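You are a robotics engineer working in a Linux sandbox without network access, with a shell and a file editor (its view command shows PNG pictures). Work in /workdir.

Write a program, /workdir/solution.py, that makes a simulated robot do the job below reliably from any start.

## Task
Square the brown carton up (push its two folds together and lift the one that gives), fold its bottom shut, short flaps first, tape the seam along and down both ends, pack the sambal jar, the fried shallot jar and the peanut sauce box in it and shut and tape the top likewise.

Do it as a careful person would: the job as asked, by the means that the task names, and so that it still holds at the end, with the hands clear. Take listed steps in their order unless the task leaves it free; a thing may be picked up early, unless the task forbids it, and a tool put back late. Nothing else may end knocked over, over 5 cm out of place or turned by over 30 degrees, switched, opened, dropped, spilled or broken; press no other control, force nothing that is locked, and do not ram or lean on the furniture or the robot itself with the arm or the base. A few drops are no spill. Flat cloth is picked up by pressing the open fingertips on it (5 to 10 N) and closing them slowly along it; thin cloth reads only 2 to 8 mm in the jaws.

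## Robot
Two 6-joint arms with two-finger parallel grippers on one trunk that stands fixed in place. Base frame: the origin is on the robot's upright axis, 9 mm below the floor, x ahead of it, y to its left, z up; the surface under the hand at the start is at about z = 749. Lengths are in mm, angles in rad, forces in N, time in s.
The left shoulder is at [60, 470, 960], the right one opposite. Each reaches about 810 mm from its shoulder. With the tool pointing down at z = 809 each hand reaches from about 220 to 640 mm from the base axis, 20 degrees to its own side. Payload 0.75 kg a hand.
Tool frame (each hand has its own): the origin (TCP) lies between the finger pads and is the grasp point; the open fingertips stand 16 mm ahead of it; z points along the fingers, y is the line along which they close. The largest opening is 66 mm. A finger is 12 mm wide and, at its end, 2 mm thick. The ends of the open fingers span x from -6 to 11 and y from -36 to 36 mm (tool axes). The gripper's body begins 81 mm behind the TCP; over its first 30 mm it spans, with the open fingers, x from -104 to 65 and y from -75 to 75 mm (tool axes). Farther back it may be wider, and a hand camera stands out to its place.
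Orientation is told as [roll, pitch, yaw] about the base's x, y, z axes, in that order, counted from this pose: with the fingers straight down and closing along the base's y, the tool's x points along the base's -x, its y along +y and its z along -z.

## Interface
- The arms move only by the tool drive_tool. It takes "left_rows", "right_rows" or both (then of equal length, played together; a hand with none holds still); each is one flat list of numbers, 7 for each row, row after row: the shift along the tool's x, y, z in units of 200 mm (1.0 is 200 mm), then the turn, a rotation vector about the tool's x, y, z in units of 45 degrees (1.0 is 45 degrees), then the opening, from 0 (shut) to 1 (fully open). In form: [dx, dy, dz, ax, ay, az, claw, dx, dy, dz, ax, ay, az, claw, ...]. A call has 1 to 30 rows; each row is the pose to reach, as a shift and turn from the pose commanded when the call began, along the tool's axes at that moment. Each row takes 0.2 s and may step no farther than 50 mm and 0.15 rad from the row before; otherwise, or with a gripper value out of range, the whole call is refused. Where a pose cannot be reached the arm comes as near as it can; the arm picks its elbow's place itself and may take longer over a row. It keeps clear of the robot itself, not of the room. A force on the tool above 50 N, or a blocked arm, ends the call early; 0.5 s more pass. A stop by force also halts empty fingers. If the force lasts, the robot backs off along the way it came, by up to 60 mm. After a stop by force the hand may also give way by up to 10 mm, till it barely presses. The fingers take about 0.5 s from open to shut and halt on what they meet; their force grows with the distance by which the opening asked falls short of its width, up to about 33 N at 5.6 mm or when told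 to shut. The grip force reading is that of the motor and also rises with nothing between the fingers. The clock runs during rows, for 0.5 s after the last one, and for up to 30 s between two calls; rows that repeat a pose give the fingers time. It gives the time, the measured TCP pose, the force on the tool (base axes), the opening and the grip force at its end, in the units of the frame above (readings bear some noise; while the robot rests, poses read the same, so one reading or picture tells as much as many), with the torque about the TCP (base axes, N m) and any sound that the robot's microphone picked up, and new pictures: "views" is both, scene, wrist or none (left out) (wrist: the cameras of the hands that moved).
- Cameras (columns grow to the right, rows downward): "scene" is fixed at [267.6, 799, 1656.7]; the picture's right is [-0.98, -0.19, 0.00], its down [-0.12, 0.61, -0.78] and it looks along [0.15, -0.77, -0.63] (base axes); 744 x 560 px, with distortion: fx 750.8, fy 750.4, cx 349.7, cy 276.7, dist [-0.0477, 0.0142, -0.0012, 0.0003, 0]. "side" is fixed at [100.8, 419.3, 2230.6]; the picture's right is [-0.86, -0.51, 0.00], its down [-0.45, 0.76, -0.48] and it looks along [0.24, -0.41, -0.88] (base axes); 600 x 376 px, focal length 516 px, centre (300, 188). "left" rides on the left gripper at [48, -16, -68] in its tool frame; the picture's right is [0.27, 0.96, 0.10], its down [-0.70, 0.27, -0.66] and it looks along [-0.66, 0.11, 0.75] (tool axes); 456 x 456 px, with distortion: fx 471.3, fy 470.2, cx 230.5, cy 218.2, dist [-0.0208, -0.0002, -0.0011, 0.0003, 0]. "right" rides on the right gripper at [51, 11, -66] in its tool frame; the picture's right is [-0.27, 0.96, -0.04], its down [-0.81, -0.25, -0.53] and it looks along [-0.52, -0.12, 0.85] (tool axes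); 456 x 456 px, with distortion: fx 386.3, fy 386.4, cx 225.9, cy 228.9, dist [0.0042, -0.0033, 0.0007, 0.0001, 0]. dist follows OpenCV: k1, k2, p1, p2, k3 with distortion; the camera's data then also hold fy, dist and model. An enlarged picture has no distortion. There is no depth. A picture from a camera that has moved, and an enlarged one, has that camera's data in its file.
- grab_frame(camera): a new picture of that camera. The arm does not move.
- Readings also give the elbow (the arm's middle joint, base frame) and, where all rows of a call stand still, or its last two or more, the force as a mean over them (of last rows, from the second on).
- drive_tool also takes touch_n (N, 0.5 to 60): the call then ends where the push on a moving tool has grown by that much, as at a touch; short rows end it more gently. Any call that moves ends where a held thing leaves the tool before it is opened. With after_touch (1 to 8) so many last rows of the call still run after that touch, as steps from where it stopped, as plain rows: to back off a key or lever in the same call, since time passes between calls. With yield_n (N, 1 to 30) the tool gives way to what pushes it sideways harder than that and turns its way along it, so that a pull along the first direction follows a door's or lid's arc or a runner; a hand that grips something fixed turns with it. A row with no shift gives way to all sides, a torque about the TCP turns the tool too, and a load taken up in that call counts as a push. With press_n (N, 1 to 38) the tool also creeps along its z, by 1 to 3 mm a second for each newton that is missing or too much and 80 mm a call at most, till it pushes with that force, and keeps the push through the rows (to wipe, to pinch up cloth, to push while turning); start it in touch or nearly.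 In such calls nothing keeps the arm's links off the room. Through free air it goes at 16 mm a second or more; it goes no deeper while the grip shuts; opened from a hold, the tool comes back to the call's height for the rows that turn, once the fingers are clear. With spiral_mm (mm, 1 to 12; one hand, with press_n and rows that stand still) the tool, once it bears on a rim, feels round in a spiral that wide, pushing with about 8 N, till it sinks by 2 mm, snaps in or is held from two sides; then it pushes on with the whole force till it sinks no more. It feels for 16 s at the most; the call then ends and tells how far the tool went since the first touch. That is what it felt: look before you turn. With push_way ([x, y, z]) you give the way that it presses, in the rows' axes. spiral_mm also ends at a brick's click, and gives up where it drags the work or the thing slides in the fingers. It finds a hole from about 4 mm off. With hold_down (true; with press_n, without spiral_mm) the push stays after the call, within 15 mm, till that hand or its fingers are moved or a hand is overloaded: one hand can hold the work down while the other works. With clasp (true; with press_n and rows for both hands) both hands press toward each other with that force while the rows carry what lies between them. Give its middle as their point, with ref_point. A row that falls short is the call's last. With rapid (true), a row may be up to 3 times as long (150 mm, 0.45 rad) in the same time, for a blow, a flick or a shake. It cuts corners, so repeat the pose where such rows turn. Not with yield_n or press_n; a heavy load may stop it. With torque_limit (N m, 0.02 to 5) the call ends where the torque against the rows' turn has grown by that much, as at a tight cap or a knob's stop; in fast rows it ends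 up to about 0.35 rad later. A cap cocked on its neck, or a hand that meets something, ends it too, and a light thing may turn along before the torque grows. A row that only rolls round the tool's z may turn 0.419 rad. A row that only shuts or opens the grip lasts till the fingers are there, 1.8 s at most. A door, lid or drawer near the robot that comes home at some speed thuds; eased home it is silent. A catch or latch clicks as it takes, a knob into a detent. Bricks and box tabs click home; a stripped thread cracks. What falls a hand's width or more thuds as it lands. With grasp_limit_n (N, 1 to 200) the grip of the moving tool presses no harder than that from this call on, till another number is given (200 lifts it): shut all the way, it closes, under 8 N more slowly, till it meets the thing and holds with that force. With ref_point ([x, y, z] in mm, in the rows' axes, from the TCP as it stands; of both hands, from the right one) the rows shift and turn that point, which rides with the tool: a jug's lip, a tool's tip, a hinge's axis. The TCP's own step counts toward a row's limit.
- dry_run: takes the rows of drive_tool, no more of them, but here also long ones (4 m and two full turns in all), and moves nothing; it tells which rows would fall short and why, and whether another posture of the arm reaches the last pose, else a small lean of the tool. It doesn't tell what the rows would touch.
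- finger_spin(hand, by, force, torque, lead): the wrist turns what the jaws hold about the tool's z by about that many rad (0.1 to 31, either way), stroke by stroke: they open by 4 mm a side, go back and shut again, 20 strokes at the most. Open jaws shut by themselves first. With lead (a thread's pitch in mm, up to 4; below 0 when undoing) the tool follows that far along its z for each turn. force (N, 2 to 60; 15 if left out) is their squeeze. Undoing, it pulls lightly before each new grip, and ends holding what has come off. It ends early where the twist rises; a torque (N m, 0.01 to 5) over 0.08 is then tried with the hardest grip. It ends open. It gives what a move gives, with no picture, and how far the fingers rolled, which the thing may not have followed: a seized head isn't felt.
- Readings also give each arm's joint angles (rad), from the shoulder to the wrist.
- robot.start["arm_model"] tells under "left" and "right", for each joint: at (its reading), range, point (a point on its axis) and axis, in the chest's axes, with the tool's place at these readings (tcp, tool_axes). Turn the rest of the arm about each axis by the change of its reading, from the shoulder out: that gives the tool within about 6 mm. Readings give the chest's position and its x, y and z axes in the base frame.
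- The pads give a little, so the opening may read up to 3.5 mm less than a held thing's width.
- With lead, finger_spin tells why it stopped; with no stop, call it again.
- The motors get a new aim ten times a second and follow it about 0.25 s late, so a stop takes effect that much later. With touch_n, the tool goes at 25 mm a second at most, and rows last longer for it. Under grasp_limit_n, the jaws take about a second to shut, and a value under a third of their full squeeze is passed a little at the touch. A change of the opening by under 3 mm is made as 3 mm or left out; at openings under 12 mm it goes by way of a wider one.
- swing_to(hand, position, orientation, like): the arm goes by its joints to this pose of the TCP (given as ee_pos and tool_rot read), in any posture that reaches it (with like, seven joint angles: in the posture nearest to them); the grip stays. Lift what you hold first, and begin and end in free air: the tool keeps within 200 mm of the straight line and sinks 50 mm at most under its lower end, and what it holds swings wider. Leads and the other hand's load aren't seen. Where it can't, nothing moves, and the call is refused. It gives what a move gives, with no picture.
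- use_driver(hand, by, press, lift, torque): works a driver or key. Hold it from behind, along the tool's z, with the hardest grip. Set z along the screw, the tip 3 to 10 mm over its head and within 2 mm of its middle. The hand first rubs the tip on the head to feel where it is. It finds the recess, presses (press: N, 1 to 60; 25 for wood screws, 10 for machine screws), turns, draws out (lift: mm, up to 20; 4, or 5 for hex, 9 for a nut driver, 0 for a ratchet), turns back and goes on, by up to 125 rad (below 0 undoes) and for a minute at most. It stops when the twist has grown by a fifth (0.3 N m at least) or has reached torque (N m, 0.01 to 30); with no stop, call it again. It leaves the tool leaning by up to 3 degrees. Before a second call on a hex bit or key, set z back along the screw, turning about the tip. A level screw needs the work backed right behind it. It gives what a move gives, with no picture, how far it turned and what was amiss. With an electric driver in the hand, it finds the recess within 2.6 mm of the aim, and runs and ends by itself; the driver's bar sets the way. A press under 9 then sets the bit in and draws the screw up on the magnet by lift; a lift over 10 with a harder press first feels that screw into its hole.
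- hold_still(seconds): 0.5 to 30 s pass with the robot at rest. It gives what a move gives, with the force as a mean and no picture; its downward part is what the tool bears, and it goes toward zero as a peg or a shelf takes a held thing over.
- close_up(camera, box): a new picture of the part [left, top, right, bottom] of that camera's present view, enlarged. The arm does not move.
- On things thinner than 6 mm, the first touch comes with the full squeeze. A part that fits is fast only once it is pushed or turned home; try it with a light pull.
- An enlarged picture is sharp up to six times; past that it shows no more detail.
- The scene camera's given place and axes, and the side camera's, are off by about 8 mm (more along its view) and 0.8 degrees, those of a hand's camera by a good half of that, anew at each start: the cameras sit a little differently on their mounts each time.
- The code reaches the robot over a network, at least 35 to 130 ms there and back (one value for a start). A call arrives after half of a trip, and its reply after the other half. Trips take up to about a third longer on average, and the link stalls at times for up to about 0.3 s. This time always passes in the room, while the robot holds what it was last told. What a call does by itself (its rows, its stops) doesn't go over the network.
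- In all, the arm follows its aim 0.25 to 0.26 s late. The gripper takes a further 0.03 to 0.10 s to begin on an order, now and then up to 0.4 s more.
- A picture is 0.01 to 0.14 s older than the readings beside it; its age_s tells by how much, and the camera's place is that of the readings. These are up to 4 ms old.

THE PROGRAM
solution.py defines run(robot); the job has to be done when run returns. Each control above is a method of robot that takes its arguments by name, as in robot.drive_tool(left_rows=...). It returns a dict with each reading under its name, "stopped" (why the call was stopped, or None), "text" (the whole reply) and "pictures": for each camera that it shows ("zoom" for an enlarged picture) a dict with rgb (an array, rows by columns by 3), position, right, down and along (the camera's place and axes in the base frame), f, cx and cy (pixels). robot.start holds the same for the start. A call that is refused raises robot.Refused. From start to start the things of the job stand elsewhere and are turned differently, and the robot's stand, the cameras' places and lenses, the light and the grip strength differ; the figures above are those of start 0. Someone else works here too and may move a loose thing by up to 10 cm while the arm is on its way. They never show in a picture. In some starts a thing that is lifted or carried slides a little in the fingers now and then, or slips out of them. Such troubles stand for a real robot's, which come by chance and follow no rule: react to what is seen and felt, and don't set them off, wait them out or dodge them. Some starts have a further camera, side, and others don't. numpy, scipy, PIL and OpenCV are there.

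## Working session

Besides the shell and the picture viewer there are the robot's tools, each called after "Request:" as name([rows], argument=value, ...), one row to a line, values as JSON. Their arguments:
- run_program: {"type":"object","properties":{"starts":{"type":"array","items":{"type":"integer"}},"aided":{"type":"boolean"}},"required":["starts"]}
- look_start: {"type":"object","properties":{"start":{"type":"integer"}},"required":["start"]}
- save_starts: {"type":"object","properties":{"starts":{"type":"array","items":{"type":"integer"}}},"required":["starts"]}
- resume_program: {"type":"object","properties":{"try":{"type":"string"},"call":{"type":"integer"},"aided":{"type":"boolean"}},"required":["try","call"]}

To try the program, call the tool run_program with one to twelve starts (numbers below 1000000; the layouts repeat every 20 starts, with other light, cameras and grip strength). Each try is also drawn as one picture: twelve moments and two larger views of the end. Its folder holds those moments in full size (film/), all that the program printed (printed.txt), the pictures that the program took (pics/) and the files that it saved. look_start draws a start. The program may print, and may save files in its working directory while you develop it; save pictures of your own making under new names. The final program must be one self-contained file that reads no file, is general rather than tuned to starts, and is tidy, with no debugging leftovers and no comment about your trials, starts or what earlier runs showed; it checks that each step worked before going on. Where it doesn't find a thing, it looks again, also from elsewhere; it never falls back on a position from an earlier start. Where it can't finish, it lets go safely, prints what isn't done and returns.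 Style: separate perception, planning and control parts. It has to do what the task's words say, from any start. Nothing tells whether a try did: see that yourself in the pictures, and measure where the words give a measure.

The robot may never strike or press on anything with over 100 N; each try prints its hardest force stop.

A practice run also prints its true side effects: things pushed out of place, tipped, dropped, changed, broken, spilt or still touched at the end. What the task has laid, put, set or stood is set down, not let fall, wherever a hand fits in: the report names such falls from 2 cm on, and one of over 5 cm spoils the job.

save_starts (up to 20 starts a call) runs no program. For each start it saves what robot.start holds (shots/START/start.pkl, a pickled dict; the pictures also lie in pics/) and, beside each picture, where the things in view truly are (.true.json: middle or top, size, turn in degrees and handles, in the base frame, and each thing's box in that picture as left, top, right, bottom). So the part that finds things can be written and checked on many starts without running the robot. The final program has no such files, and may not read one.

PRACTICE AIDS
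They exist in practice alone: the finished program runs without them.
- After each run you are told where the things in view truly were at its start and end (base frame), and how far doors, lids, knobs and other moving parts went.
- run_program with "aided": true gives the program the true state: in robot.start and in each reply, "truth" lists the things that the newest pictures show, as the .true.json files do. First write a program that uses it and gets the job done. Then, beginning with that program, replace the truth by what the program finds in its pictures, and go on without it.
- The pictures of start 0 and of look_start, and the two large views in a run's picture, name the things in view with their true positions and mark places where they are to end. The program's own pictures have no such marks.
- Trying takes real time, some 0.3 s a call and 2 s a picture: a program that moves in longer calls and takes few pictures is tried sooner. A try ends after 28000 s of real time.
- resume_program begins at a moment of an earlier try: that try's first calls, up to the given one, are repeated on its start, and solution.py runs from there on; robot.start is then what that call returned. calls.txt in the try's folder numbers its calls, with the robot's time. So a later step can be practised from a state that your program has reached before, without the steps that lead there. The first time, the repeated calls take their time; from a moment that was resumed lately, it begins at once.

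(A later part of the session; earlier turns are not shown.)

```bash
cd /workdir && cat src/h_plan.py
```

```text
# ======================================================================================
# Planning: where things go
# ======================================================================================

# Places (x, y, heading) for the carton at which both arms reach all that a step needs.
SQUARING, FOLDING, TAPING = (420, -45, rad(-85)), (420, 15, rad(-88)), (412, -60, rad(-64))
GUN_AT_EASE = (430, -590, rad(20))
SLOTS = {BOX: 0, JARS[0]: 1, JARS[1]: -1}    # along the carton, in the order of packing
REST = {hand: frame(TOOL_DOWN, (300, -640 * END[hand], 1060)) for hand in HANDS}


def station(place, z):
    return planar(*place[:2], z, place[2])


def work_zone(table):
    """Boxes round what the carton and the hands sweep low over the table."""
    spans = [(SQUARING, (-245, -125, 0), (250, 125, 200)), (SQUARING, (0, -35, 0), (385, 35, 200)),
             (FOLDING, (-165, -140, 0), (165, 125, 200)), (FOLDING, (-232, -78, 55), (232, 78, 200)),
             (FOLDING, (-220, -35, 0), (220, 35, 200)), (FOLDING, (-365, -32, 62), (365, 32, 200)),
             (TAPING, (-125, -90, 0), (125, 90, 200)), (TAPING, (-285, -30, 0), (285, 30, 200))]
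    return [Box.spanning(low, high, station(place, table)) for place, low, high in spans]


def room_round(box, boxes):
    """How far a box is from some others."""
    grid = np.meshgrid(*[np.linspace(-h, h, int(h / 12) + 2) for h in box.half])
    points = apply(box.pose, np.stack(grid, -1).reshape(-1, 3))
    return min(other.distance(points).min() for other in boxes)


def berth(good):
    """Spheres that cover a good and the open fingers beside it; at a jar, those may turn to wherever there is room."""
    fingers = [(0, 0 if good.round else side * 47, good.size[2]) for side in (-1, 1)]
    return np.r_[good.spheres(), np.c_[apply(good.pose, fingers), [20, 20]]]


def out_of_zone(good, zone):
    """How far a good stands aside from those boxes of the work zone that reach down to it."""
    return min((box.distance(vec(x, y, box.pose[2, 3])) - radius + 5 for x, y, _, radius in good.spheres() for box in zone
                if box.pose[2, 3] - box.half[2] < good.pose[2, 3] + good.size[2] + 8), default=np.inf)


def spots(scene, good, zone, places):
    """Poses on the bare table for a good, each with the room that it has there."""
    boxes = scene.boxes("table", good.name)
    for (x, y), yaw in itertools.product(places, (0,) if good.round else (0, np.pi / 2)):
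        there = replace(good, pose=planar(x, y, scene.table, heading(scene.corner[:, 0]) + yaw))
        centres, radii = np.hsplit(berth(there), [3])
        to_edge = inside(scene.corner, centres[:2]).min() - good.size[1] / 2
        if to_edge > 0:
            to_things = min((box.distance(centres) - radii[:, 0]).min() for box in boxes)
            yield min(to_edge + 5, to_things + 5, out_of_zone(there, zone)), there


def plan_parking(scene, arm):
    """The goods that have to be moved, at places out of the work zone from where an arm can pack them."""
    zone, options = work_zone(scene.table), []

    def in_reach(place, slack=0):
        return 270 - slack < norm(place[:2] - arm.shoulder[:2]) < (590 if SLOTS[good.name] > 0 else 548) + slack

    for good in scene.loose_goods():
        places = filter(in_reach, itertools.product(range(280, 660, 12), range(120, 480, 12)))
        found = [(min(room, 30) - norm(there.pose[:3, 3] - good.pose[:3, 3]) / 200, there)
                 for room, there in spots(scene, good, zone, places)]
        if in_reach(good.pose[:, 3], 12):
            found.append((min(out_of_zone(good, zone) + 10, 40), good))
        found.sort(key=lambda option: -option[0])
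        options.append(found[:100] + found[100:400:5])
    require(all(options), "there is no room to set the goods aside")
    rooms = list(np.ix_(*[[room for room, _ in found] for found in options]))
    spheres = [np.array([berth(there) for _, there in found]) for found in options]
    for i, j in itertools.combinations(range(len(options)), 2):
        a, b = spheres[i][:, None, :, None], spheres[j][None, :, None]
        between = (norm(a[..., :2] - b[..., :2]) - a[..., 3] - b[..., 3]).min((2, 3))
        rooms.append(np.minimum(between + 3, 32).reshape(np.broadcast_shapes(rooms[i].shape, rooms[j].shape)))
    moves = sum(np.ix_(*[[float(there is not scene.goods[there.name]) for _, there in found] for found in options]))
    worth = -5 * np.log(sum(np.exp(-room / 5) for room in rooms)) - 4 * moves
    places = [found[k][1] for found, k in zip(options, np.unravel_index(worth.argmax(), worth.shape))]
    return sorted((there for there in places if there is not scene.goods[there.name]),
                  key=lambda there: (not there.round, norm(scene.goods[there.name].pose[:3, 3] - arm.shoulder)))


def handover_spots(scene, good):
    """The best places between both arms for a good that only one of them reaches."""
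    found = sorted(spots(scene, good, [], itertools.product(range(330, 540, 24), range(-60, 130, 24))),
                   key=lambda spot: norm(spot[1].pose[:2, 3] - (400, 20)) / 10 - min(spot[0], 40))
    return [there for room, there in found[:6] if room > 5]


def plan_gun_aside(scene):
    """The nearest pose toward the right arm's side at which the gun is out of the work zone."""
    poses = [blend(scene.gun.pose, station(GUN_AT_EASE, scene.table), t) for t in (0, .4, .6, .8, 1)]
    zone = work_zone(scene.table)
    return max(poses, key=lambda pose: min(15, *(room_round(box, zone) for box in Gun(pose).boxes())))


def plan_drag(scene):
    """Poses of the flat carton's middle on its way to where it is squared up, turning it where there is room.

    It turns with the fingertips only while it slides, so a short way is drawn out into loops.
    """
    start, goal = scene.carton.base(scene.table), station(SQUARING, scene.table)
    middle, boxes = shift(BLANK.OFFSET * X), scene.boxes("table", "carton")
    distance, angle = gap(start @ middle, goal @ middle)
    loops = max(0, int(np.ceil((400 * angle - distance) / 110)))

    def way(lateness):
        return [frame(blend(start, goal, t ** lateness)[:3, :3],
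                      blend(start @ middle, goal @ middle, t)[:3, 3] + 18 * (along(np.pi * (2 * loops * t + .5)) - Y))
                for t in np.linspace(0, 1, 9 + 8 * loops)]

    def room(poses):
        return sum(min(20, room_round(Box(pose, vec(*BLANK.HALF, 10)), boxes)) for pose in poses)

    return max(map(way, (1, 3, .5)), key=room)


# ======================================================================================
# Planning: how the hands take hold and move
# ======================================================================================

@dataclass
class Reach:
    """Tool poses for one hand, how well its arm goes through them, and its posture at the first."""
    rating: float
    posture: np.ndarray
    poses: list


def best_reach(space, ways, room=20.):
    return max((Reach(*space.rate(poses, room), poses) for poses in ways), key=lambda reach: reach.rating)


def grasp_of(good, yaw, tilt):
    """Tool pose round a good's top, with the fingers swung by a tilt toward a direction of its frame."""
    depth = (14 if good.round else 19) * (1 - tilt / 6)
    return good.pose @ spin(2, yaw) @ tips_at(vec(5 * np.sin(tilt), 0, good.size[2] - depth), aim(lean(X, tilt), y=Y))


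def plan_grasp(space, good, tilt, look=True):
    """The way down to a good: from high above it, perhaps by a pose to look from, by just above it, to round it."""
    outward = heading(good.pose[:3, 3] - space.arm.shoulder) - heading(good.pose[:, 0])
    yaws = outward + rad([0, 30, -30, 60, -60, 90, -90, 135, -135]) if good.round else wrap(vec(0, np.pi) - outward) + outward
    grasps = [grasp_of(good, yaw, tilt) for yaw in sorted(yaws, key=lambda yaw: abs(yaw - outward))]
    ways = [[shift(z * UP) @ grasp for z in (110, 42, 0)] for grasp in grasps]
    return best_reach(space, [[above, *[hover @ shift(20 * X)] * look, hover, grasp] for above, hover, grasp in ways], 15)


@dataclass
class Carry:
    """The ways of a hand down to a good and to a new place for it, and the good as it is to stand there."""
    hand: str
    pick: Reach
    put: Reach
    there: Good

    @property
    def rating(self):
        return min(self.pick.rating, self.put.rating)


def plan_carry(space, good, there):
    plans = {tilt: Carry(space.arm.hand, plan_grasp(space, good, tilt), plan_grasp(space, there, tilt, look=False), there)
             for tilt in rad([0, 20, 40, 55])}
    return plans[max(plans, key=lambda tilt: plans[tilt].rating * (1 - tilt / 2))]


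def plan_pull(scene, spaces, good):
    """A hand, its reach and the outcome for drawing a far box nearer under the fingertips; lengthwise, so that it does not tip."""
    plans, top = [], apply(good.pose, good.size[2] * UP)
    for step in (along(angle) for angle in rad(np.arange(105, 256, 15))):
        places = [replace(good, pose=shift(distance * step) @ good.pose) for distance in (35, 70, 110)]
        room = min(room_round(place.box(), scene.boxes("table", good.name)) for place in places)
        for (hand, space), tilt in itertools.product(spaces.items(), rad([35, 48, 60])):
            R = aim(lean(top - space.arm.shoulder, tilt), x=-UP)
            touch = tips_at(top - 6 * R[:, 0], R)
            reach = best_reach(space, [[shift(50 * UP) @ touch, touch, shift(110 * step) @ touch]], 15)
            worth = min(reach.rating, .4, room / 30) * (abs(step @ good.pose[:3, 0]) - step[0])
            plans.append((worth, hand, reach, places[-1]))
    return max(plans, key=lambda plan: plan[0])[1:]


def plan_packing(space, carton, good):
    """How the left hand carries a good into the carton.

    The box stands across the middle and a jar at each end; to reach the right end, the hand
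    leans. Its wide parts stay over the side whose flap is bent open.
    """
    slot, inner = SLOTS[good.name], Carton.HALF[0] - Carton.BOARD / 2
    place = (slot * (inner - max(good.size[0] / 2, 28) - 5), -18) if slot else (0, -12)
    floor = 2 * Carton.BOARD - Carton.OUTER[2]
    there = replace(good, pose=carton.pose @ planar(*place, floor, heading(slot * X if slot else -Y)))
    plans = []
    for tilt in rad([15, 22, 30] if slot > 0 else [0]):
        grasp, inward = grasp_of(there, 0, tilt), -(slot or 1) * carton.pose[:3, 0]
        way = [shift(z * UP + d * inward) @ grasp for z, d in ((188, 22 if slot else 55), (90, 22), (55, 0), (0, 0))]
        plans.append(Carry("left", plan_grasp(space, good, tilt), best_reach(space, [way], 4), there))
    return max(plans, key=lambda plan: plan.rating)


def stop_pose(base, tilt, height=0.):
    """The left hand with its fingertips' edges at the flat carton's left fold."""
    R = aim(lean(X, tilt), x=-X)
    return base @ tips_at(vec(-114, 0, height) - 6 * R[:, 0], R)


def scoop_pose(base, place, height, toward):
    """The right hand, pointing in a direction, with its outer fingertip at a place along the flat carton."""
    R = aim(toward, x=-Y)
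    return base @ tips_at(vec(place, 0, height) + OPENING / 2 * R[:, 1], R)


def turning_path(start, goal, roll, lift):
    """Poses of the carton from one to another, lifted and rolled about its length by an angle on the way."""
    top = max(start[2, 3], goal[2, 3]) + lift
    raised = [shift((top - pose[2, 3]) * UP) @ pose for pose in (start, goal @ spin(0, -roll))]
    shares = np.linspace(0, 1, 3 + int(abs(roll) / .3))
    return [start, *[blend(*raised, t) @ spin(0, t * roll) for t in shares], goal]


def clasp_poses(hand, path, line, offset):
    """Tool poses that bring the open fingertips to a short wall of the carton, keep them there along its path, and leave.

    The fingertips lie along a line, at an offset from the wall's middle (both in the carton's
    frame). The hand rocks about that line, so that at either end it comes from a little above,
    or else from its own arm's side. From farther above it would slip.
    """
    inward = -END[hand] * X

    def rock(pose):
        toward = heading(pose[:3, :3] @ inward)
        aside = np.clip(wrap(END[hand] * rad(75) - toward), -.2, .2)
        wish = pose[:3, :3].T @ lean(along(toward + aside), rad(81))
        return np.arctan2(np.cross(inward, wish) @ line, inward @ wish)

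    rocks = np.linspace(rock(path[0]), rock(path[-1]), len(path) - 2)
    poses = [pose @ tips_at(offset - (Carton.OUTER[0] + 6 * abs(np.sin(r))) * inward, expm(r * line) @ aim(inward, y=line))
             for pose, r in zip(path, [rocks[0], *rocks, rocks[-1]])]
    come, leave = (END[hand] * pose[:3, 0] for pose in (path[0], path[-1]))
    return [shift(22 * come + 10 * UP) @ poses[0], *poses, shift(12 * leave) @ poses[-1], shift(35 * leave + 50 * UP) @ poses[-1]]


def plan_clasp(spaces, start, goals, rolls, lift, line, offset):
    """The first of some goals to which the carton can well be carried between both hands, and each hand's reach for that."""
    plans = []
    for goal, roll in itertools.product(goals, rolls):
        path = turning_path(start, goal, roll, lift)
        reaches = {h: best_reach(spaces[h], [clasp_poses(h, path, way, offset) for way in (line, -line)], 8) for h in HANDS}
        plans.append((min(reach.rating for reach in reaches.values()), goal, reaches))
        if roll == rolls[-1] and max(plan[0] for plan in plans) > .15:
            break
    return max(plans, key=lambda plan: plan[0])[1:]


def straddle_pose(carton, hand, place, roll, opening):
    """A hand with its lower fingertip over a short flap and its upper finger outside the far long flap.

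    place is that fingertip's distance from the carton's middle and its height over the long flaps' hinges.
    """
    end, pitch = END[hand], rad(32)
    across = np.cos(roll) * Y + np.sin(roll) * vec(-end * np.sin(pitch), 0, np.cos(pitch))
    lower = vec(end * place[0], 28, Carton.HINGE[1] + place[1])
    return carton.pose @ tips_at(lower + across * (opening / 2 + 1), aim(lean(-end * X, np.pi / 2 - pitch), y=end * across))


def on_short_flap(angle, lever):
    """The place of a fingertip on a short flap's outer face."""
    return 100 - lever * np.sin(angle) + 5 * np.cos(angle), -3.8 + lever * np.cos(angle) + 5 * np.sin(angle)


def flap_poses(carton, side, angles, point, R):
    """Tool poses (axes R in the carton's frame) with the fingertips at a point of a flap's frame as it turns."""
    return [tips_at(apply(carton.flap(side, angle), point), carton.pose[:3, :3] @ R) for angle in angles]


def plan_laying(space, carton, side):
    """A long flap's angles as a shut hand lays it flat, and that hand's reach: two poses to come near, those, and three to ease off.

    Both hands work near the right end, or the one's push would turn the carton about the other.
    """
    first, offset = carton.flaps[UPPER, side], 50 if side == NEAR else -50
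    angles = np.linspace(first, np.pi / 2, int((np.pi / 2 - first) / .3) + 2)
    leans = [(45, 42), (35, 42), (40, 35), (35, 28)] if side == NEAR else [(190, 42), (200, 50), (190, 58)]
    ways = []
    for (toward, tilt), x in itertools.product(rad(leans), (-UP, UP)):
        R = aim(lean(along(toward), tilt), x=x)
        near = flap_poses(carton, side, [first], (26 + 20 * max(0, -np.sin(first)), offset, 58), R)[0]
        ways.append([near @ shift(-45 * UP), near, *flap_poses(carton, side, angles, (6, offset, 53), R),
                     *flap_poses(carton, side, rad([75, 60, 45]), (8, offset, 53), R)])
    return angles, best_reach(space, ways, 10)


def astride_pose(carton, height):
    """The left hand with one fingertip on each long flap."""
    return carton.pose @ tips_at(vec(-55, 0, 53.6 + height), aim(lean(X, rad(30)), x=-X))


def plan_steadying(space, carton):
    """The left hand's way down to the shut carton's far edge, beside the gun's way; the nearer its middle, the less it can turn."""
    ways = [[carton.pose @ tips_at(vec(place, 56 + height / 2, 53.6 + height), aim(lean(along(toward), rad(60)), x=-UP)) @ spin(2, rad(270))
             for height in (33, 0)] for place in (-10, -30, -50, -70) for toward in rad([-50, -42])]
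    return best_reach(space, ways, 10)


def taping_pose(carton, place, height, pitch):
    """Tool pose that hangs the gun over the seam, with its roller's axis at a place along the carton and a height."""
    R = np.c_[-UP, X, -Y] @ spin(2, -pitch)[:3, :3]
    return carton.pose @ frame(R, vec(place, 0, height) - R @ Gun.ROLLER)


def gun_lift(gun, table, ease):
    """Poses of the gun from lying to hanging from its handle.

    Lifted flat it would tip in the fingers, so it is first slid toward where the arm is at
    ease, and stood up on its roll's rim.
    """
    spot = blend(gun.pose, station(GUN_AT_EASE, table), ease)

    def rolled(angle, height):
        return shift(height * UP) @ spot @ about(Gun.ROLL + Gun.ROLL_RADIUS * Y, -rad(angle) * X)

    return [gun.pose, *map(rolled, (0, 20, 45, 70, 85), (0, -3, -3, -1, 60)),
            rolled(90, 170) @ about(Gun.GRASP[:3, 3], rad(60) * UP)]


def plan_gun_lift(space, gun, table):
    """The way down to the gun and on with it until it hangs."""
    reaches = []
    for ease in (0, .35, .7, 1):
        poses = [pose @ Gun.GRASP for pose in gun_lift(gun, table, ease)]
        reaches.append(best_reach(space, [[shift(70 * UP) @ poses[0], *poses]], 15))
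    return max(reaches, key=lambda reach: min(reach.rating, .6))
```

```bash
cd /workdir && cat src/i_skills.py
```

```text
# ======================================================================================
# Control: the skills
# ======================================================================================

class Skills:
    """What the hands do to the things. Each skill begins and ends with empty hands in free air."""

    def __init__(self, rig, eyes):
        self.rig, self.eyes, self.scene = rig, eyes, eyes.scene

    def space(self, hand, *but, opening=OPENING):
        """What a hand has to keep clear of while it works on some things."""
        other = OTHER[hand]
        return Space(self.rig, hand, self.scene.boxes(*but), self.rig.arms[other].joints(REST[other]), opening)

    def begin(self, hand, reach, opening=None, speed=220.):
        """Bring a hand to the first pose of a reach."""
        require(reach.rating > 0, f"the {hand} hand cannot reach its work")
        if opening is not None:
            self.rig.open(hand, opening)
        travel(self.rig, hand, reach.posture, self.scene.boxes(), speed)

    def begin_at_carton(self, hand, poses, opening):
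        self.begin(hand, best_reach(self.space(hand, "carton", *self.scene.packed, opening=opening), [poses]), opening)

    def back_off(self):
        """After a mishap, stop pushing, let go and draw the hands back from whatever they are near."""
        rig, self.scene.in_hand = self.rig, None
        with contextlib.suppress(Trouble):
            rig.relax(*HANDS)
        for hand in HANDS:
            with contextlib.suppress(Trouble):
                if rig.drives[hand].held is not None or 1 < rig.opening(hand) < 30:
                    rig.release(hand, max(44, min(rig.opening(hand) + 14, OPENING)))
                if Space(rig, hand, self.scene.boxes()).clearance(rig.drives[hand].goal) < 20:
                    rig.move_by(hand, 30 * UP - 60 * rig.goal(hand)[:3, 2], 60)

    # ---- The goods

    def pull_box(self):
        """Draw the box, which neither hand can grasp where it is, nearer."""
        rig, scene = self.rig, self.scene
        hand, reach, there = plan_pull(scene, {h: self.space(h, BOX) for h in HANDS}, scene.goods[BOX])
        self.eyes.rest(OTHER[hand])
        self.begin(hand, reach, OPENING)
        rig.settle(hand)
        self.eyes.check_good(BOX, hand)
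        rig.move({hand: reach.poses[1]}, 40, opening=24)
        rig.press({hand: -7 * UP})
        rig.move({hand: reach.poses[2]}, 50)
        rig.relax(hand)
        scene.goods[BOX] = there
        rig.move_by(hand, 60 * UP)

    def carry(self, plan):
        """Take a good by one reach and set it down by another; where that fails, set it back."""
        rig, scene, name = self.rig, self.scene, plan.there.name
        hand, pick, put = plan.hand, plan.pick, plan.put
        require(put.rating > 0, f"the {name} cannot be set down where it should")
        planned = scene.goods[name].pose
        self.begin(hand, pick, OPENING)
        rig.move({hand: pick.poses[1]}, settle=True)
        good = self.eyes.check_good(name, hand)
        above, _, hover, grasp = (good.pose @ inv(planned) @ pose for pose in pick.poses)
        rig.move({hand: [hover, grasp]}, 50)
        width = rig.grip(hand, 20 if good.round else 15)
        rig.take(hand, good.spheres(), .2, good.box().pose[:3, 3], good.pose[:3, 3])
        require(.6 * good.size[1] < width < good.size[1] + 8, f"the fingers missed the {name}")
        rig.move({hand: above})
        require(rig.holds(hand), f"the {name} slipped from the fingers")
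        lifted, scene.in_hand = rig.drives[hand].goal, name
        try:
            self.begin(hand, put, speed=160)
            self.set_down(hand, put.poses, replace(good, pose=plan.there.pose))
        finally:
            if rig.holds(hand):
                rig.move({hand: shift(max(0, put.poses[0][2, 3] - rig.goal(hand)[2, 3]) * UP) @ rig.goal(hand)})
                travel(rig, hand, lifted, scene.boxes(), 160)
                self.set_down(hand, [above, hover, grasp], good)

    def set_down(self, hand, poses, good):
        """Lower a held good through some poses till it is felt to be borne, let go and go back."""
        rig = self.rig
        rig.settle(hand)
        for pose in [*poses[1:-1], shift(14 * UP) @ poses[-1]]:
            rig.move({hand: pose}, 90)
            require(rig.holds(hand), f"the {good.name} slipped from the fingers")
            require(rig.lag(hand)[2] < 9, f"the {good.name} meets something on its way down")
        hanging = rig.lag(hand)[2]
        for depth in (4, 9, 14):
            if rig.lag(hand)[2] < hanging + 3:
                rig.move({hand: shift(-depth * UP) @ poses[-1]}, 30)
        require(rig.lag(hand)[2] >= hanging + 3, f"nothing bears the {good.name}")
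        rig.release(hand, min(rig.opening(hand) + 14, OPENING))
        self.scene.goods[good.name], self.scene.in_hand = good, None
        rig.move({hand: poses[-2::-1]}, 120)

    # ---- The flat carton

    def drag_carton(self):
        """Slide the flat carton under the fingertips to where it is squared up."""
        rig, way = self.rig, plan_drag(self.scene)
        holds = [tips_at(vec(0, 0, 10 + 6 * np.sin(tilt)), aim(lean(Y, tilt), y=side * X))
                 for tilt in rad([0, 14]) for side in (-1, 1)]
        reach = best_reach(self.space("right", "carton"),
                           [[shift(40 * UP) @ way[0] @ hold, *[pose @ hold for pose in way]] for hold in holds], 8)
        self.begin("right", reach, OPENING)
        rig.settle("right")
        self.eyes.check_carton("right")
        rig.move({"right": reach.poses[1]}, 40)
        rig.press({"right": -8 * UP})
        rig.move({"right": reach.poses[2:]}, 70)
        self.scene.carton = Carton.lying(station(SQUARING, self.scene.table), self.scene.carton.skew)
        rig.relax("right")
        rig.move_by("right", 70 * UP)

    def square_carton(self):
        """Push the folds together, lift the right one and lay the tube over till its creases keep it square."""
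        rig, base = self.rig, self.scene.carton.base(self.scene.table)
        length = base[:3, 0]

        def low(place, height):
            return scoop_pose(base, place, height, lean(-X, rad(45)))

        def swung(angle, toward, rise=2.6):
            return scoop_pose(base, hinge + 140 * np.cos(rad(angle)), rise + 140 * np.sin(rad(angle)), toward)

        stop = [stop_pose(base, rad(tilt)) for tilt in (24, 32, 42, 50, 50)]
        self.begin_at_carton("left", [shift(40 * UP) @ stop[0]], OPENING)
        self.begin_at_carton("right", [low(262, 40)], OPENING)
        rig.settle(*HANDS)
        self.eyes.check_carton(*HANDS)
        rig.move({"left": stop[0], "right": low(262, 1.4)}, 40)
        rig.press({"left": -10 * UP, "right": -5 * UP})
        base = shift(np.clip(rig.lag("right")[2], -4, 4) * UP) @ base
        rig.move({"right": low(262, 16)}, 40, push={"right": 0 * UP})
        rig.move({"right": low(252, 7.5)}, 40, settle=True)
        rig.move({"right": low(234, 7.5)}, 30)
        hinge = 94 + rig.lag("right") @ length
        for angle, force in ((3, 10), (6, 14), (12, 13), (20, 9), (32, 5)):
            rig.move({"right": swung(angle, lean(-X, rad(45)))}, 40, push={"right": -force * length})
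        for (angle, force, tilt), pose in zip(((50, 3, 35), (70, 2, 22), (85, 2, 12), (98, 2, 5)), stop[1:]):
            rig.move({"left": pose, "right": swung(angle, lean(-X, rad(tilt)))}, 50,
                     push={"left": -4 * UP, "right": -force * length})
        rig.move({"right": swung(98, -UP)}, 50, push={"right": -2 * length - 10 * UP})
        rig.relax("left")
        rig.move_by("left", 150 * UP - 130 * length)
        over = [swung(angle, lean(Y, rad(15)), 6) for angle in np.linspace(100, 133, 6)]
        rig.move({"right": over[1:]}, 50, push={"right": -length - 4 * UP})
        rig.wait(12)
        rig.move({"right": over[::-1]}, 50, push={"right": -2 * UP})
        rig.move({"right": swung(96, lean(Y, rad(15)), 26)}, 50, push={"right": 0 * UP})
        rig.move_by("right", 50 * UP)
        self.scene.carton = Carton.lying(self.scene.carton.base(self.scene.table), 0.)

    # ---- The squared carton

    def clasp_carton(self, goal, rolls, lift, hold, force=8.):
        """Take the carton by its short walls between both hands and set it down at a pose, or as near as there is room."""
        rig, start = self.rig, self.scene.carton.pose
        spaces = {h: self.space(h, "carton", *self.scene.packed, opening=60) for h in HANDS}
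        goal, plan = plan_clasp(spaces, start, [shift(-short * Y) @ goal for short in (0, 15, 35, 60)], rolls, lift, *hold)

        def part(index):
            return {h: plan[h].poses[index] for h in HANDS}

        def squeeze(pose):
            return {h: -force * END[h] * pose[:3, 0] for h in HANDS}

        for hand in HANDS:
            self.begin(hand, plan[hand], 60)
        rig.settle(*HANDS)
        self.eyes.check_carton(*HANDS)
        rig.move(part(1), 40)
        rig.press(squeeze(start))
        rig.move(part(2), 60)
        rig.move(part(slice(3, -3)), 80, push=squeeze(goal))
        rig.move(part(-3), 50)
        self.scene.carton = replace(self.scene.carton, pose=goal)
        rig.relax(*HANDS)
        rig.move(part(slice(-2, None)), 60)

    def shift_carton(self, goal):
        """Carry the empty carton to a pose, or slide the full one there."""
        if self.scene.packed:
            self.clasp_carton(goal, [0], 0, (Y, 20 * UP), 11)
        else:
            self.clasp_carton(goal, [0], 15, (Y, (20 if self.scene.carton.shut(LOWER) else 5) * UP))

    def fold_flaps(self):
        """Fold the upper short flaps in and the long ones over them, and hold those down till their creases set.

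        Short flaps that are let go spring up and block the long ones. So each hand holds one
        down with a finger while its other finger brings the far long flap over it.
        """
        rig, carton = self.rig, self.scene.carton
        length = carton.pose[:3, 0]

        def straddle(hand, keys):
            return [straddle_pose(carton, hand, place, rad(roll), opening) for place, roll, opening in keys]

        def both(keys, inward, down):
            rig.move({h: straddle(h, keys) for h in HANDS}, 40, opening=keys[-1][2],
                     push={h: -END[h] * inward * length - down * UP for h in HANDS})

        def short(*arc):
            return [(on_short_flap(rad(angle), lever), 12, OPENING) for angle, lever in arc]

        def withdraw(hand):
            rig.move({hand: straddle(hand, [(held, 78, 60)])}, 40, opening=60, push={hand: -5 * UP})
            rig.move({hand: straddle(hand, [((84, 8), 78, 60)])}, 30, push={hand: 0 * UP})
            rig.move({hand: straddle(hand, [((135, 22), 78, 60), ((150, 90), 60, 60)])}, 80)

        def lay_flat(hand, side):
            angles, reach = plan_laying(Space(rig, hand, self.scene.boxes("carton", *self.scene.packed), opening=0), carton, side)
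            self.begin(hand, reach, 0)
            rig.settle(hand)
            rig.move({hand: reach.poses[1:3]}, 60)
            for pose, angle in zip(reach.poses[3:], angles[1:]):
                force = -4 * carton.flap(side, angle)[:3, 0]
                rig.move({hand: pose, OTHER[hand]: rig.goal(OTHER[hand])}, 60,
                         push={hand: force, OTHER[hand]: -15 * UP - level(force)})
            rig.press({hand: -11 * UP, OTHER[hand]: -11 * UP})
            require(-4.5 < rig.lag(hand)[2] < 9, "a long flap does not go down")
            carton.flaps[UPPER, side] = np.pi / 2
            return reach.poses[-3:]

        held, first = (74, -4), [((135, 40), 12, OPENING)]
        for hand in HANDS:
            self.begin_at_carton(hand, straddle(hand, first + [(held, 12, OPENING), (held, 78, 42)]), OPENING)
        rig.settle(*HANDS)
        self.eyes.check_carton(*HANDS)
        both(short((0, 45)), 0, 0)
        both(short((20, 45)), 3.5, 1)
        both(short((35, 43), (50, 40)), 3, 3.5)
        both(short((65, 36), (80, 30), (100, 26)), -1, 9)
        both([(held, 43, OPENING)], 0, 10)
        both([(held, 66, 56)], 0, 11)
        both([(held, 78, 42)], 0, 11)
        carton.flaps[UPPER, :NEAR] = rad([90, 52, 90])
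        rig.press({"right": -15 * UP})
        withdraw("left")
        easing = {"left": lay_flat("left", NEAR)}
        withdraw("right")
        carton.flaps[UPPER, FAR] = rad(30)
        easing["right"] = lay_flat("right", FAR)
        rig.wait(12)
        rig.move(easing, 40, push={h: 0 * UP for h in HANDS})
        rig.move({h: shift(50 * UP + 40 * END[h] * length) @ rig.goal(h) for h in HANDS})
        carton.flaps[UPPER] = rad([88, 52, 88, 52])

    def open_near_flap(self):
        """Bend the near long flap outward to let a hand in, holding the carton by the far one."""
        rig, carton = self.rig, self.scene.carton
        pinch = flap_poses(carton, FAR, [carton.flaps[UPPER, FAR]], (0, 15, 26), aim(lean(X, rad(20)), y=Y))[0]
        first, R = carton.flaps[UPPER, NEAR], aim(lean(-X, rad(35)), y=-Y)
        angles = np.linspace(first, rad(-100), 7)
        outside = shift(-OPENING / 2 * carton.pose[:3, 1])
        inside, *arc = (outside @ pose for pose in flap_poses(carton, NEAR, [first], (-20, 5, 55), R)
                        + flap_poses(carton, NEAR, angles, (-3, 5, 55), R))
        self.begin_at_carton("left", [shift(75 * UP) @ pinch, pinch], 50)
        self.begin_at_carton("right", [shift(45 * UP) @ inside, *arc], OPENING)
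        rig.settle(*HANDS)
        self.eyes.check_carton(*HANDS)
        rig.move({"left": pinch, "right": inside}, 70)
        rig.grip("left")
        rig.move({"left": pinch, "right": arc[0]}, 50, push={"left": -6 * UP})
        for pose, angle in zip(arc[1:], angles[1:]):
            force = 3.5 * carton.flap(NEAR, angle)[:3, 0]
            rig.move({"left": pinch, "right": pose}, 50, push={"left": -6 * UP - level(force), "right": force})
        rig.wait(10)
        rig.move({"left": [pinch] * 4, "right": arc[-2:-6:-1]}, 50, push={"left": -3 * UP, "right": 0 * UP})
        rig.release("left", 50)
        rig.move({h: shift(80 * UP) @ rig.goal(h) for h in HANDS})
        carton.flaps[UPPER, NEAR] = rad(-58)

    # ---- The tape gun

    def grip_gun(self, reach, mass):
        """Shut the right hand on the gun's handle, by a reach that was planned for the gun as last seen."""
        rig, scene = self.rig, self.scene
        self.begin("right", reach, 44)
        rig.settle("right")
        gun = self.eyes.check_gun()
        if scene.gun_home is None:
            scene.gun_home = gun.pose
        rig.move({"right": [shift(z * UP) @ gun.pose @ Gun.GRASP for z in (50, 0)]}, 50)
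        width = rig.grip("right")
        rig.take("right", gun.spheres(), mass, *apply(gun.pose, [Gun.BALANCE, Gun.ROLLER]))
        require(15 < width < 28, "the fingers missed the gun's handle")
        scene.in_hand = "gun"

    def leave_gun(self, pose):
        self.rig.release("right", 44)
        self.scene.gun, self.scene.in_hand = Gun(pose), None
        self.rig.move_by("right", 80 * UP)

    def slide_gun(self, goal):
        """Slide the gun over the table to a pose."""
        way = [blend(self.scene.gun.pose, goal, t) @ Gun.GRASP for t in np.linspace(0, 1, 5)]
        self.grip_gun(best_reach(self.space("right", "gun", opening=44), [[shift(70 * UP) @ way[0], *way]]), 0)
        self.rig.move({"right": way[1:]}, 80)
        self.leave_gun(goal)

    def tape_seam(self):
        """Pick the gun up till it hangs from the right hand, tape the upper seam and lay the gun down again."""
        rig, scene = self.rig, self.scene
        lift = plan_gun_lift(self.space("right", "gun", opening=44), scene.gun, scene.table)
        self.grip_gun(lift, Gun.MASS)
        rig.move({"right": lift.poses[2:]}, 90)
        require(rig.holds("right"), "the gun slipped from the fingers")
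        hanging = rig.drives["right"].goal
        try:
            return self.run_tape()
        except Trouble:
            rig.relax(*HANDS)
            for hand in HANDS:
                with contextlib.suppress(Trouble):
                    rig.move_by(hand, 60 * UP, 60)
            raise
        finally:
            if rig.holds("right"):
                travel(rig, "right", hanging, scene.boxes(), 150)
                rig.move({"right": lift.poses[:0:-1]}, 80)
                self.leave_gun(lift.poses[1] @ inv(Gun.GRASP))

    def run_tape(self):
        """With the gun in hand, tape up the right end, along the seam and down the left end, and cut the tape.

        Tells whether one whole strip was heard to come off the roll.
        """
        rig, scene, carton = self.rig, self.scene, self.scene.carton
        length, grasp = carton.pose[:3, 0], Gun.GRASP
        wall, top = Carton.OUTER[[0, 2]] + Gun.ROLLER_RADIUS

        def poses(*keys):
            hold = grasp @ spin(2, -rig.twist("right"))
            return [taping_pose(carton, place, height, rad(pitch)) @ hold for place, height, pitch in keys]

        def roller():
            gun = rig.tool("right") @ spin(2, rig.twist("right")) @ inv(grasp)
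            return apply(inv(carton.pose) @ gun, Gun.ROLLER)[[0, 2]]

        def let_up(key):
            """Take the roller off the carton, as far as the gun springs back in the fingers."""
            for _ in range(6):
                twist = rig.twist("right")
                rig.move({"right": poses(key)}, 40, push={"right": 0 * UP})
                if abs(rig.twist("right") - twist) < rad(1):
                    break

        def hop(*keys):
            """The roller would catch in the notch at a corner, so it goes round through the air."""
            let_up(keys[0])
            rig.move({"right": poses(*keys[1:])}, 70, settle=True)

        def lay(first, last, toward, force):
            """Roll from key to key; more slowly and harder where no tape is heard to come off the roll."""
            first, way = vec(*first), np.subtract(last, first)
            span, gone, misses, rips = norm(way[:2]), 0, 0, rig.sounds.count("rip")
            rig.move({"right": poses(first)}, 30)
            while misses < 9:
                rig.move({"right": poses(first + way * gone / span)}, 30, push={"right": force * toward})
                reached = max(gone, (roller() - first[:2]) @ way[:2] / span)
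                if rig.sounds.count("rip") == rips:
                    gone, misses, force = gone + 1, misses + 1, force + .6
                elif reached > span - 7:
                    return
                else:
                    gone, misses, rips = min(reached + 20, span), 0, rig.sounds.count("rip")
            let_up(first + way * gone / span - 12 * vec(toward @ length, toward[2], 0))
            raise Trouble("the tape does not take")

        rig.sounds = ""
        self.begin_at_carton("left", [astride_pose(carton, 55), astride_pose(carton, 0)], OPENING)
        rig.settle("left")
        self.eyes.check_carton("left")
        rig.move({"left": astride_pose(carton, 0)}, 40, push={"left": -14 * UP})
        carton.flaps[UPPER] = np.pi / 2
        way = poses((wall + 15, top + 5, -8), (wall + 15, 0, -8), (0, top, -8), (-wall, top, -57), (-wall, 3, -57))
        self.begin("right", best_reach(self.space("right", "carton", *scene.packed, opening=22), [way]), speed=150)
        rig.settle("right")
        grasp = self.eyes.check_hold()
        rig.move({"right": poses((wall + 15, 2, -8))}, 70, settle=True)
        lay((wall, 2, -8), (wall, 40, -8), -length, 4.5)
        hop((wall + 12, 42, -8), (wall + 6, top, -8), (wall - 5, top + 12, -4), (92, top + 11, -4))
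        lay((92, top, -4), (10, top, -7), -UP, 7)
        rig.move({"left": astride_pose(carton, 12)}, 30, push={"left": 0 * UP})
        rig.move_by("left", 60 * UP - 40 * length)
        at_left_end = rig.lines({"right": way[-2:-1]})["right"][-1]
        steadying = plan_steadying(Space(rig, "left", scene.boxes("carton", *scene.packed), at_left_end, 0), carton)
        self.begin("left", steadying, 0)
        rig.settle("left")
        rig.move({"left": steadying.poses[1]}, 40)
        rig.press({"left": -15 * UP})
        lay((-10, top, -7), (-96, top, -10), -UP, 7)
        hop((-94, top + 13, -10), (-105, top + 15, -55), (-wall - 10, top + 6, -57), (-wall - 10, 45, -57))
        lay((-wall, 45, -57), (-wall, 2, -57), length, 4)
        whole, height = "snap" not in rig.sounds, roller()[1]
        for step, pitch in enumerate((-48, -41, -34, -27, -20)):
            rig.move({"right": poses((-wall, height - step, pitch))}, 30, push={"right": 4 * length})
            if rig.sounds.endswith("snap"):
                break
        let_up((-wall - 16, height, -30))
        rig.move({"right": poses((-wall - 36, 130, -25))})
        rig.relax("left")
        rig.move({"left": [steadying.poses[0], shift(35 * UP) @ steadying.poses[0]]})
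        return whole
```

```bash
cd /workdir && cat src/j_job.py src/h2_eyes.py
```

```text
# ======================================================================================
# The job
# ======================================================================================

class Job:
    TRIES = 6

    def __init__(self, robot):
        self.rig = Rig(robot)
        self.eyes = Eyes(self.rig)
        self.scene, self.skills = self.eyes.scene, Skills(self.rig, self.eyes)
        self.seams = 0

    def steps(self):
        """Each step's name, the test that tells whether it is done, and what does it."""
        scene = self.scene
        return [("find the things", lambda: scene.corner is not None, self.survey),
                ("set the goods aside", lambda: not plan_parking(scene, self.rig.arms["left"]), self.set_goods_aside),
                ("square the carton up", lambda: abs(scene.carton.skew) < rad(14), self.square_up),
                ("stand it bottom up", lambda: scene.carton.standing(), self.turn_bottom_up),
                ("fold its bottom shut", lambda: scene.carton.folded(), self.fold),
                ("tape its bottom", lambda: self.seams > 0, self.tape),
                ("stand it upright", lambda: scene.carton.shut(LOWER), self.turn_upright),
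                ("open its top", lambda: scene.carton.flaps[UPPER, NEAR] < rad(-30), self.open_up),
                ("pack the jars and the box", lambda: not scene.loose_goods(), self.pack),
                ("fold its top shut", lambda: scene.carton.folded(), self.fold),
                ("tape its top", lambda: self.seams > 1, self.tape),
                ("put the tape gun back", lambda: close_to(scene.gun.pose, scene.gun_home, 25, 15), self.put_gun_back),
                ("take the hands clear", lambda: all(close_to(self.rig.tool(h), REST[h], 50, 30) for h in HANDS), self.stand_clear)]

    def achieve(self, name, done, act):
        for _ in range(self.TRIES):
            if done():
                return
            try:
                act()
            except Trouble as trouble:
                print(f"Trying to {name}: {trouble}")
                self.skills.back_off()
                if self.scene.corner is not None:
                    self.eyes.review()
        require(done(), f"{self.TRIES} tries to {name} failed")

    def survey(self):
        for hand in HANDS:
            self.rig.restart(hand)
        self.eyes.survey()

    def set_goods_aside(self):
        """Move the goods out of the work zone and to the left hand, which packs them."""
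        scene, skills = self.scene, self.skills
        self.eyes.rest("right")
        for there in plan_parking(scene, self.rig.arms["left"]):
            plan = plan_carry(skills.space("left", there.name), scene.goods[there.name], there)
            for _ in range(2):
                if plan.rating < .12:
                    self.bring_nearer(there.name)
                    plan = plan_carry(skills.space("left", there.name), scene.goods[there.name], there)
            skills.carry(plan)
        self.eyes.find_goods()

    def bring_nearer(self, name):
        """Bring a good that the left hand cannot grasp toward it."""
        good, space = self.scene.goods[name], self.skills.space("right", name)
        plans = (plan_carry(space, good, there) for there in handover_spots(self.scene, good))
        plan = next((plan for plan in plans if plan.rating > .12), None)
        self.eyes.rest("left")
        if plan:
            self.skills.carry(plan)
            self.eyes.rest("right")
        else:
            require(name == BOX, f"neither hand reaches the {name}")
            self.skills.pull_box()
            self.eyes.rest("right")
            self.eyes.find_box()

    def set_gun_aside(self):
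        goal = plan_gun_aside(self.scene)
        if not close_to(goal, self.scene.gun.pose, 15, 10):
            self.skills.slide_gun(goal)
            self.eyes.find_gun()

    def bring_carton(self, place, distance=25, degrees=9):
        """See to it that the carton is near a place."""
        scene = self.scene
        self.set_gun_aside()
        for _ in range(4):
            if close_to(scene.carton.base(0), station(place, 0), distance, degrees):
                return
            if scene.carton.skew > rad(70):
                self.eyes.rest("left")
                self.skills.drag_carton()
            else:
                self.skills.shift_carton(station(place, 0) @ inv(scene.carton.base(0)) @ scene.carton.pose)
            self.eyes.find_carton()
        raise Trouble("the carton does not get to its place")

    def square_up(self):
        self.bring_carton(SQUARING)
        self.skills.square_carton()
        self.eyes.find_carton()

    def turn_bottom_up(self):
        self.skills.clasp_carton(station(FOLDING, self.scene.table + Carton.RIM), [-np.pi / 2], 40, (UP, 10 * Y))
        self.eyes.find_carton()

    def fold(self):
        self.bring_carton(FOLDING)
        self.skills.fold_flaps()
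        self.eyes.find_carton()

    def tape(self):
        self.bring_carton(TAPING, 14, 4)
        heard_whole = self.skills.tape_seam()
        self.eyes.find_gun()
        self.eyes.find_carton()
        require(self.scene.carton.shut(UPPER), "the tape does not hold the flaps down")
        require(heard_whole or self.eyes.check_tape(), "the tape has a gap")
        self.seams += 1

    def turn_upright(self):
        self.set_gun_aside()
        goal = station(FOLDING, self.scene.table + Carton.OUTER[2]) @ spin(0, np.pi)
        self.skills.clasp_carton(goal, [np.pi, -np.pi], 40, (Y, -15 * UP))
        self.scene.carton = self.scene.carton.turned_over()
        self.eyes.find_carton()

    def open_up(self):
        self.bring_carton(FOLDING)
        self.skills.open_near_flap()
        self.eyes.find_carton()

    def pack(self):
        scene = self.scene
        for name in SLOTS:
            if name not in scene.packed:
                self.bring_carton(FOLDING)
                self.eyes.rest("right")
                plan = plan_packing(self.skills.space("left", name, opening=56), scene.carton, scene.goods[name])
                if plan.pick.rating < .05:
                    self.set_goods_aside()
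                    return
                self.skills.carry(plan)
                self.eyes.find_packed(name)
                scene.packed.append(name)
                self.eyes.find_carton()

    def put_gun_back(self):
        self.bring_carton(FOLDING)
        self.skills.slide_gun(self.scene.gun_home)
        self.eyes.find_gun()

    def stand_clear(self):
        self.eyes.rest(*HANDS)


def run(robot):
    job = Job(robot)
    steps = job.steps()
    try:
        while steps:
            job.achieve(*steps[0])
            del steps[0]
        print("Done: the carton is packed and taped shut.")
    except (Trouble, robot.Refused) as trouble:
        print(f"Giving up, as {trouble}. Not done: {', '.join(name for name, _, _ in steps)}.")
        with contextlib.suppress(Trouble, robot.Refused):
            job.skills.back_off()
            job.stand_clear()

# ======================================================================================
# Control: looking
# ======================================================================================

class Eyes:
    """Takes the cameras to where they see the things, and keeps the scene up to date."""

    def __init__(self, rig):
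        self.rig, self.cameras, self.scene = rig, Cameras(rig, rig.robot.start), Scene(TABLE_HEIGHT, UNSURVEYED)
        self.last_carton, self.doubted = None, {}

    def rest(self, *hands):
        for hand in hands:
            travel(self.rig, hand, self.rig.arms[hand].joints(REST[hand]), self.scene.boxes())

    def _space(self, hand):
        return Space(self.rig, hand, self.scene.boxes(), opening=OPENING)

    def _view_from(self, hand, posture):
        """A list with the hand's view from a posture; empty if it does not get there."""
        try:
            travel(self.rig, hand, posture, self.scene.boxes())
        except Trouble:
            return []
        self.rig.open(hand, OPENING)
        return [self.cameras.take(hand)]

    def _look(self, hand, target, ray, distance):
        posture = viewpoint(self.cameras, self._space(hand), target, ray, distance)
        return [] if posture is None else self._view_from(hand, posture)

    def _overview(self, target, radius):
        """Enlarged views from those fixed cameras that see a point."""
        cameras = self.cameras
        return [cameras.enlarge(name, target, radius) for name, wide in cameras.wide.items()
                if cameras.mask_robot(cameras.place(wide)).shows(target)]

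    def _search(self, name, hand, place, find, views=()):
        """What a function finds in some views. While it finds nothing, a hand looks at a place from ever other sides."""
        outward = heading(place - self.rig.arms[hand].shoulder)
        found = find(views) if views else None
        for turn, tilt, distance in ((0, 10, 480), (50, 35, 520), (-50, 35, 520), (0, 45, 600)):
            if found is None:
                views = self._look(hand, place, lean(along(outward + rad(turn)), rad(tilt)), distance)
                views += self._overview(place, 260)
                found = find(views) if views else None
        require(found is not None, f"the {name} is not to be seen")
        return found

    # ---- At the start

    def calibrate(self):
        """Look at the flat carton from all round till all cameras agree on it; gives those views."""
        rig, cameras, scene = self.rig, self.cameras, self.scene

        def find(views):
            return next((pose for pose in (find_blank(view, scene.table) for view in views) if pose is not None), None)

        for seed in range(4):
            self.rest(*HANDS)
            place = station(SQUARING, scene.table)[:3, 3] - 150 * Y
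            pose = self._search("carton", "right", place, find, [cameras.take(name) for name in cameras.wide])
            self.rest("right")
            before, views = self._overview(pose[:3, 3], 260), []
            for hand in HANDS:
                postures = viewpoints(cameras, self._space(hand), pose[:3, 3], seed)
                for posture in most_varied(postures, 7 + seed, rig.drives[hand].goal):
                    views += self._view_from(hand, posture)
                self.rest(hand)
            pose, good = calibrate(cameras, before + views + self._overview(pose[:3, 3], 260), pose)
            count = collections.Counter(view.camera for view in good)
            if all(count[hand] >= 5 for hand in HANDS) and all(count[name] != 1 for name in cameras.wide):
                scene.table, scene.carton = pose[2, 3], Carton.lying(pose @ shift(-Blank.OFFSET * X), Blank.SKEW)
                self.last_carton = copy.deepcopy(scene.carton)
                return good
        raise Trouble("the cameras do not agree on the flat carton")

    def survey(self):
        """Find the things, the table's edges and what else stands on it."""
        scene, around = self.scene, self.calibrate()
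        views = [self.cameras.take(name) for name in self.cameras.wide]
        for hand in HANDS:
            for x, y, toward in SURVEY[hand]:
                views += self._look(hand, vec(x, y, scene.table), lean(along(rad(toward)), rad(18)), 540)
            self.rest(hand)
        self.find_goods(views)
        self.find_gun(views)
        things = [scene.carton.base(scene.table), scene.gun.pose, *(good.pose for good in scene.goods.values())]
        scene.corner = find_table_corner(views, np.array(things)[:, :3, 3])
        known = [scene.carton.bounds(), *scene.gun.boxes(), *(good.box() for good in scene.goods.values())]
        scene.fixtures = find_fixtures(views + around, scene.corner, known)

    # ---- Finding things anew

    def _last_place(self, names):
        known = [self.scene.goods[name].pose[:3, 3] for name in names if name in self.scene.goods]
        return np.mean(known, 0) if known else vec(*GOODS_AREA[0], self.scene.table)

    def find_goods(self, views=()):
        """Find the goods that are not packed yet."""
        jars = [name for name in JARS if name not in self.scene.packed]
        if jars:
            self.find_jars(jars, views)
        if BOX not in self.scene.packed:
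            self.find_box(views)

    def find_jars(self, names, views):
        scene = self.scene

        def find(views):
            jars = [jar for jar in find_jars(views, vec(*GOODS_AREA[0], scene.table), GOODS_AREA[1])
                    if scene.carton.bounds().distance(jar.box().pose[:3, 3]) > 0]
            return sorted(jars[:len(names)], key=lambda jar: -redness(views, jar)) if len(jars) >= len(names) else None

        for name, jar in zip(names, self._search(" or the ".join(names), "left", self._last_place(names), find, views)):
            scene.goods[name] = replace(jar, name=name)

    def find_box(self, views=()):
        find = functools.partial(find_box, place=vec(*GOODS_AREA[0], self.scene.table), half=GOODS_AREA[1])
        self.scene.goods[BOX] = self._search(BOX, "left", self._last_place([BOX]), find, views)

    def find_packed(self, name):
        """Find a good in the carton, where it was set down."""
        good, others = self.scene.goods[name], self.scene.boxes("table", name)
        self.scene.goods[name] = self._search(
            name, "left", good.pose[:3, 3], lambda views: find_near(Sight(views, good.pose[:3, 3], others), good))

    def find_gun(self, views=()):
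        scene, middle = self.scene, vec(*GUN_AREA[0], self.scene.table)
        find = functools.partial(find_gun, place=middle, half=GUN_AREA[1])
        scene.gun = self._search("tape gun", "right", scene.gun.pose[:3, 3] if scene.gun else middle, find, views)

    def find_carton(self):
        """Find the carton and its shape: as it is meant to be now, or as it was last seen."""
        scene = self.scene
        middle = scene.carton.bounds().pose[:3, 3]
        for turn, tilt, distance in ((72, 42, 430), (45, 30, 520), (95, 25, 480)):
            views = [view for hand in HANDS
                     for view in self._look(hand, middle, lean(along(END[hand] * rad(turn)), rad(tilt)), distance)]
            views += self._overview(middle, 230)
            carton = views and find_carton(views, [scene.carton, self.last_carton], scene.boxes("table", "carton"))
            if carton:
                scene.carton, self.last_carton = carton, copy.deepcopy(carton)
                return
        raise Trouble("the carton is not to be seen")

    def review(self):
        self.find_carton()
        self.find_goods()
        self.find_gun()

    # ---- A last look from close by, before a hand takes hold

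    def _confirm(self, name, thing, views):
        """A thing as some views have it. One that they miss is doubted, unless it has since been found in the same place."""
        found = find_near(Sight(views, thing.pose[:3, 3]), thing)
        if found is None and (name not in self.doubted or gap(self.doubted[name], thing.pose)[0] > 8):
            self.doubted[name] = thing.pose
            raise Trouble(f"the {name} is not where it was")
        return found or thing

    def check_good(self, name, hand):
        self.scene.goods[name] = self._confirm(name, self.scene.goods[name], [self.cameras.take(hand)])
        return self.scene.goods[name]

    def check_gun(self):
        self.scene.gun = self._confirm("tape gun", self.scene.gun, [self.cameras.take("right")])
        return self.scene.gun

    def check_carton(self, *hands):
        carton = self.scene.carton
        self._confirm("carton", carton, [*map(self.cameras.take, hands), *self._overview(carton.pose[:3, 3], 230)])

    def check_hold(self):
        """The right hand's pose on the gun that hangs from it, as the left hand sees the roller."""
        view, gun = self.cameras.take("left"), Gun(self.rig.tool("right") @ inv(Gun.GRASP))
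        off = find_roller(view, gun)
        if off is None:
            return Gun.GRASP
        tipped = about(Gun.GRASP[:3, 3], np.clip(-off[2] / norm(Gun.ROLLER - Gun.GRASP[:3, 3]), -.1, .1) * Y)
        return inv(shift(Gun.ROLLER + off - apply(tipped, Gun.ROLLER)) @ tipped) @ Gun.GRASP

    def check_tape(self):
        """Whether tape is seen all along the upper seam and down both ends."""
        carton = self.scene.carton
        middle, length = carton.pose[:3, 3], carton.pose[:3, 0]
        views = [view for hand in HANDS for view in self._look(hand, middle, lean(-END[hand] * length, rad(45)), 420)]
        return np.min(tape_contrast(views, carton)) > .2
```

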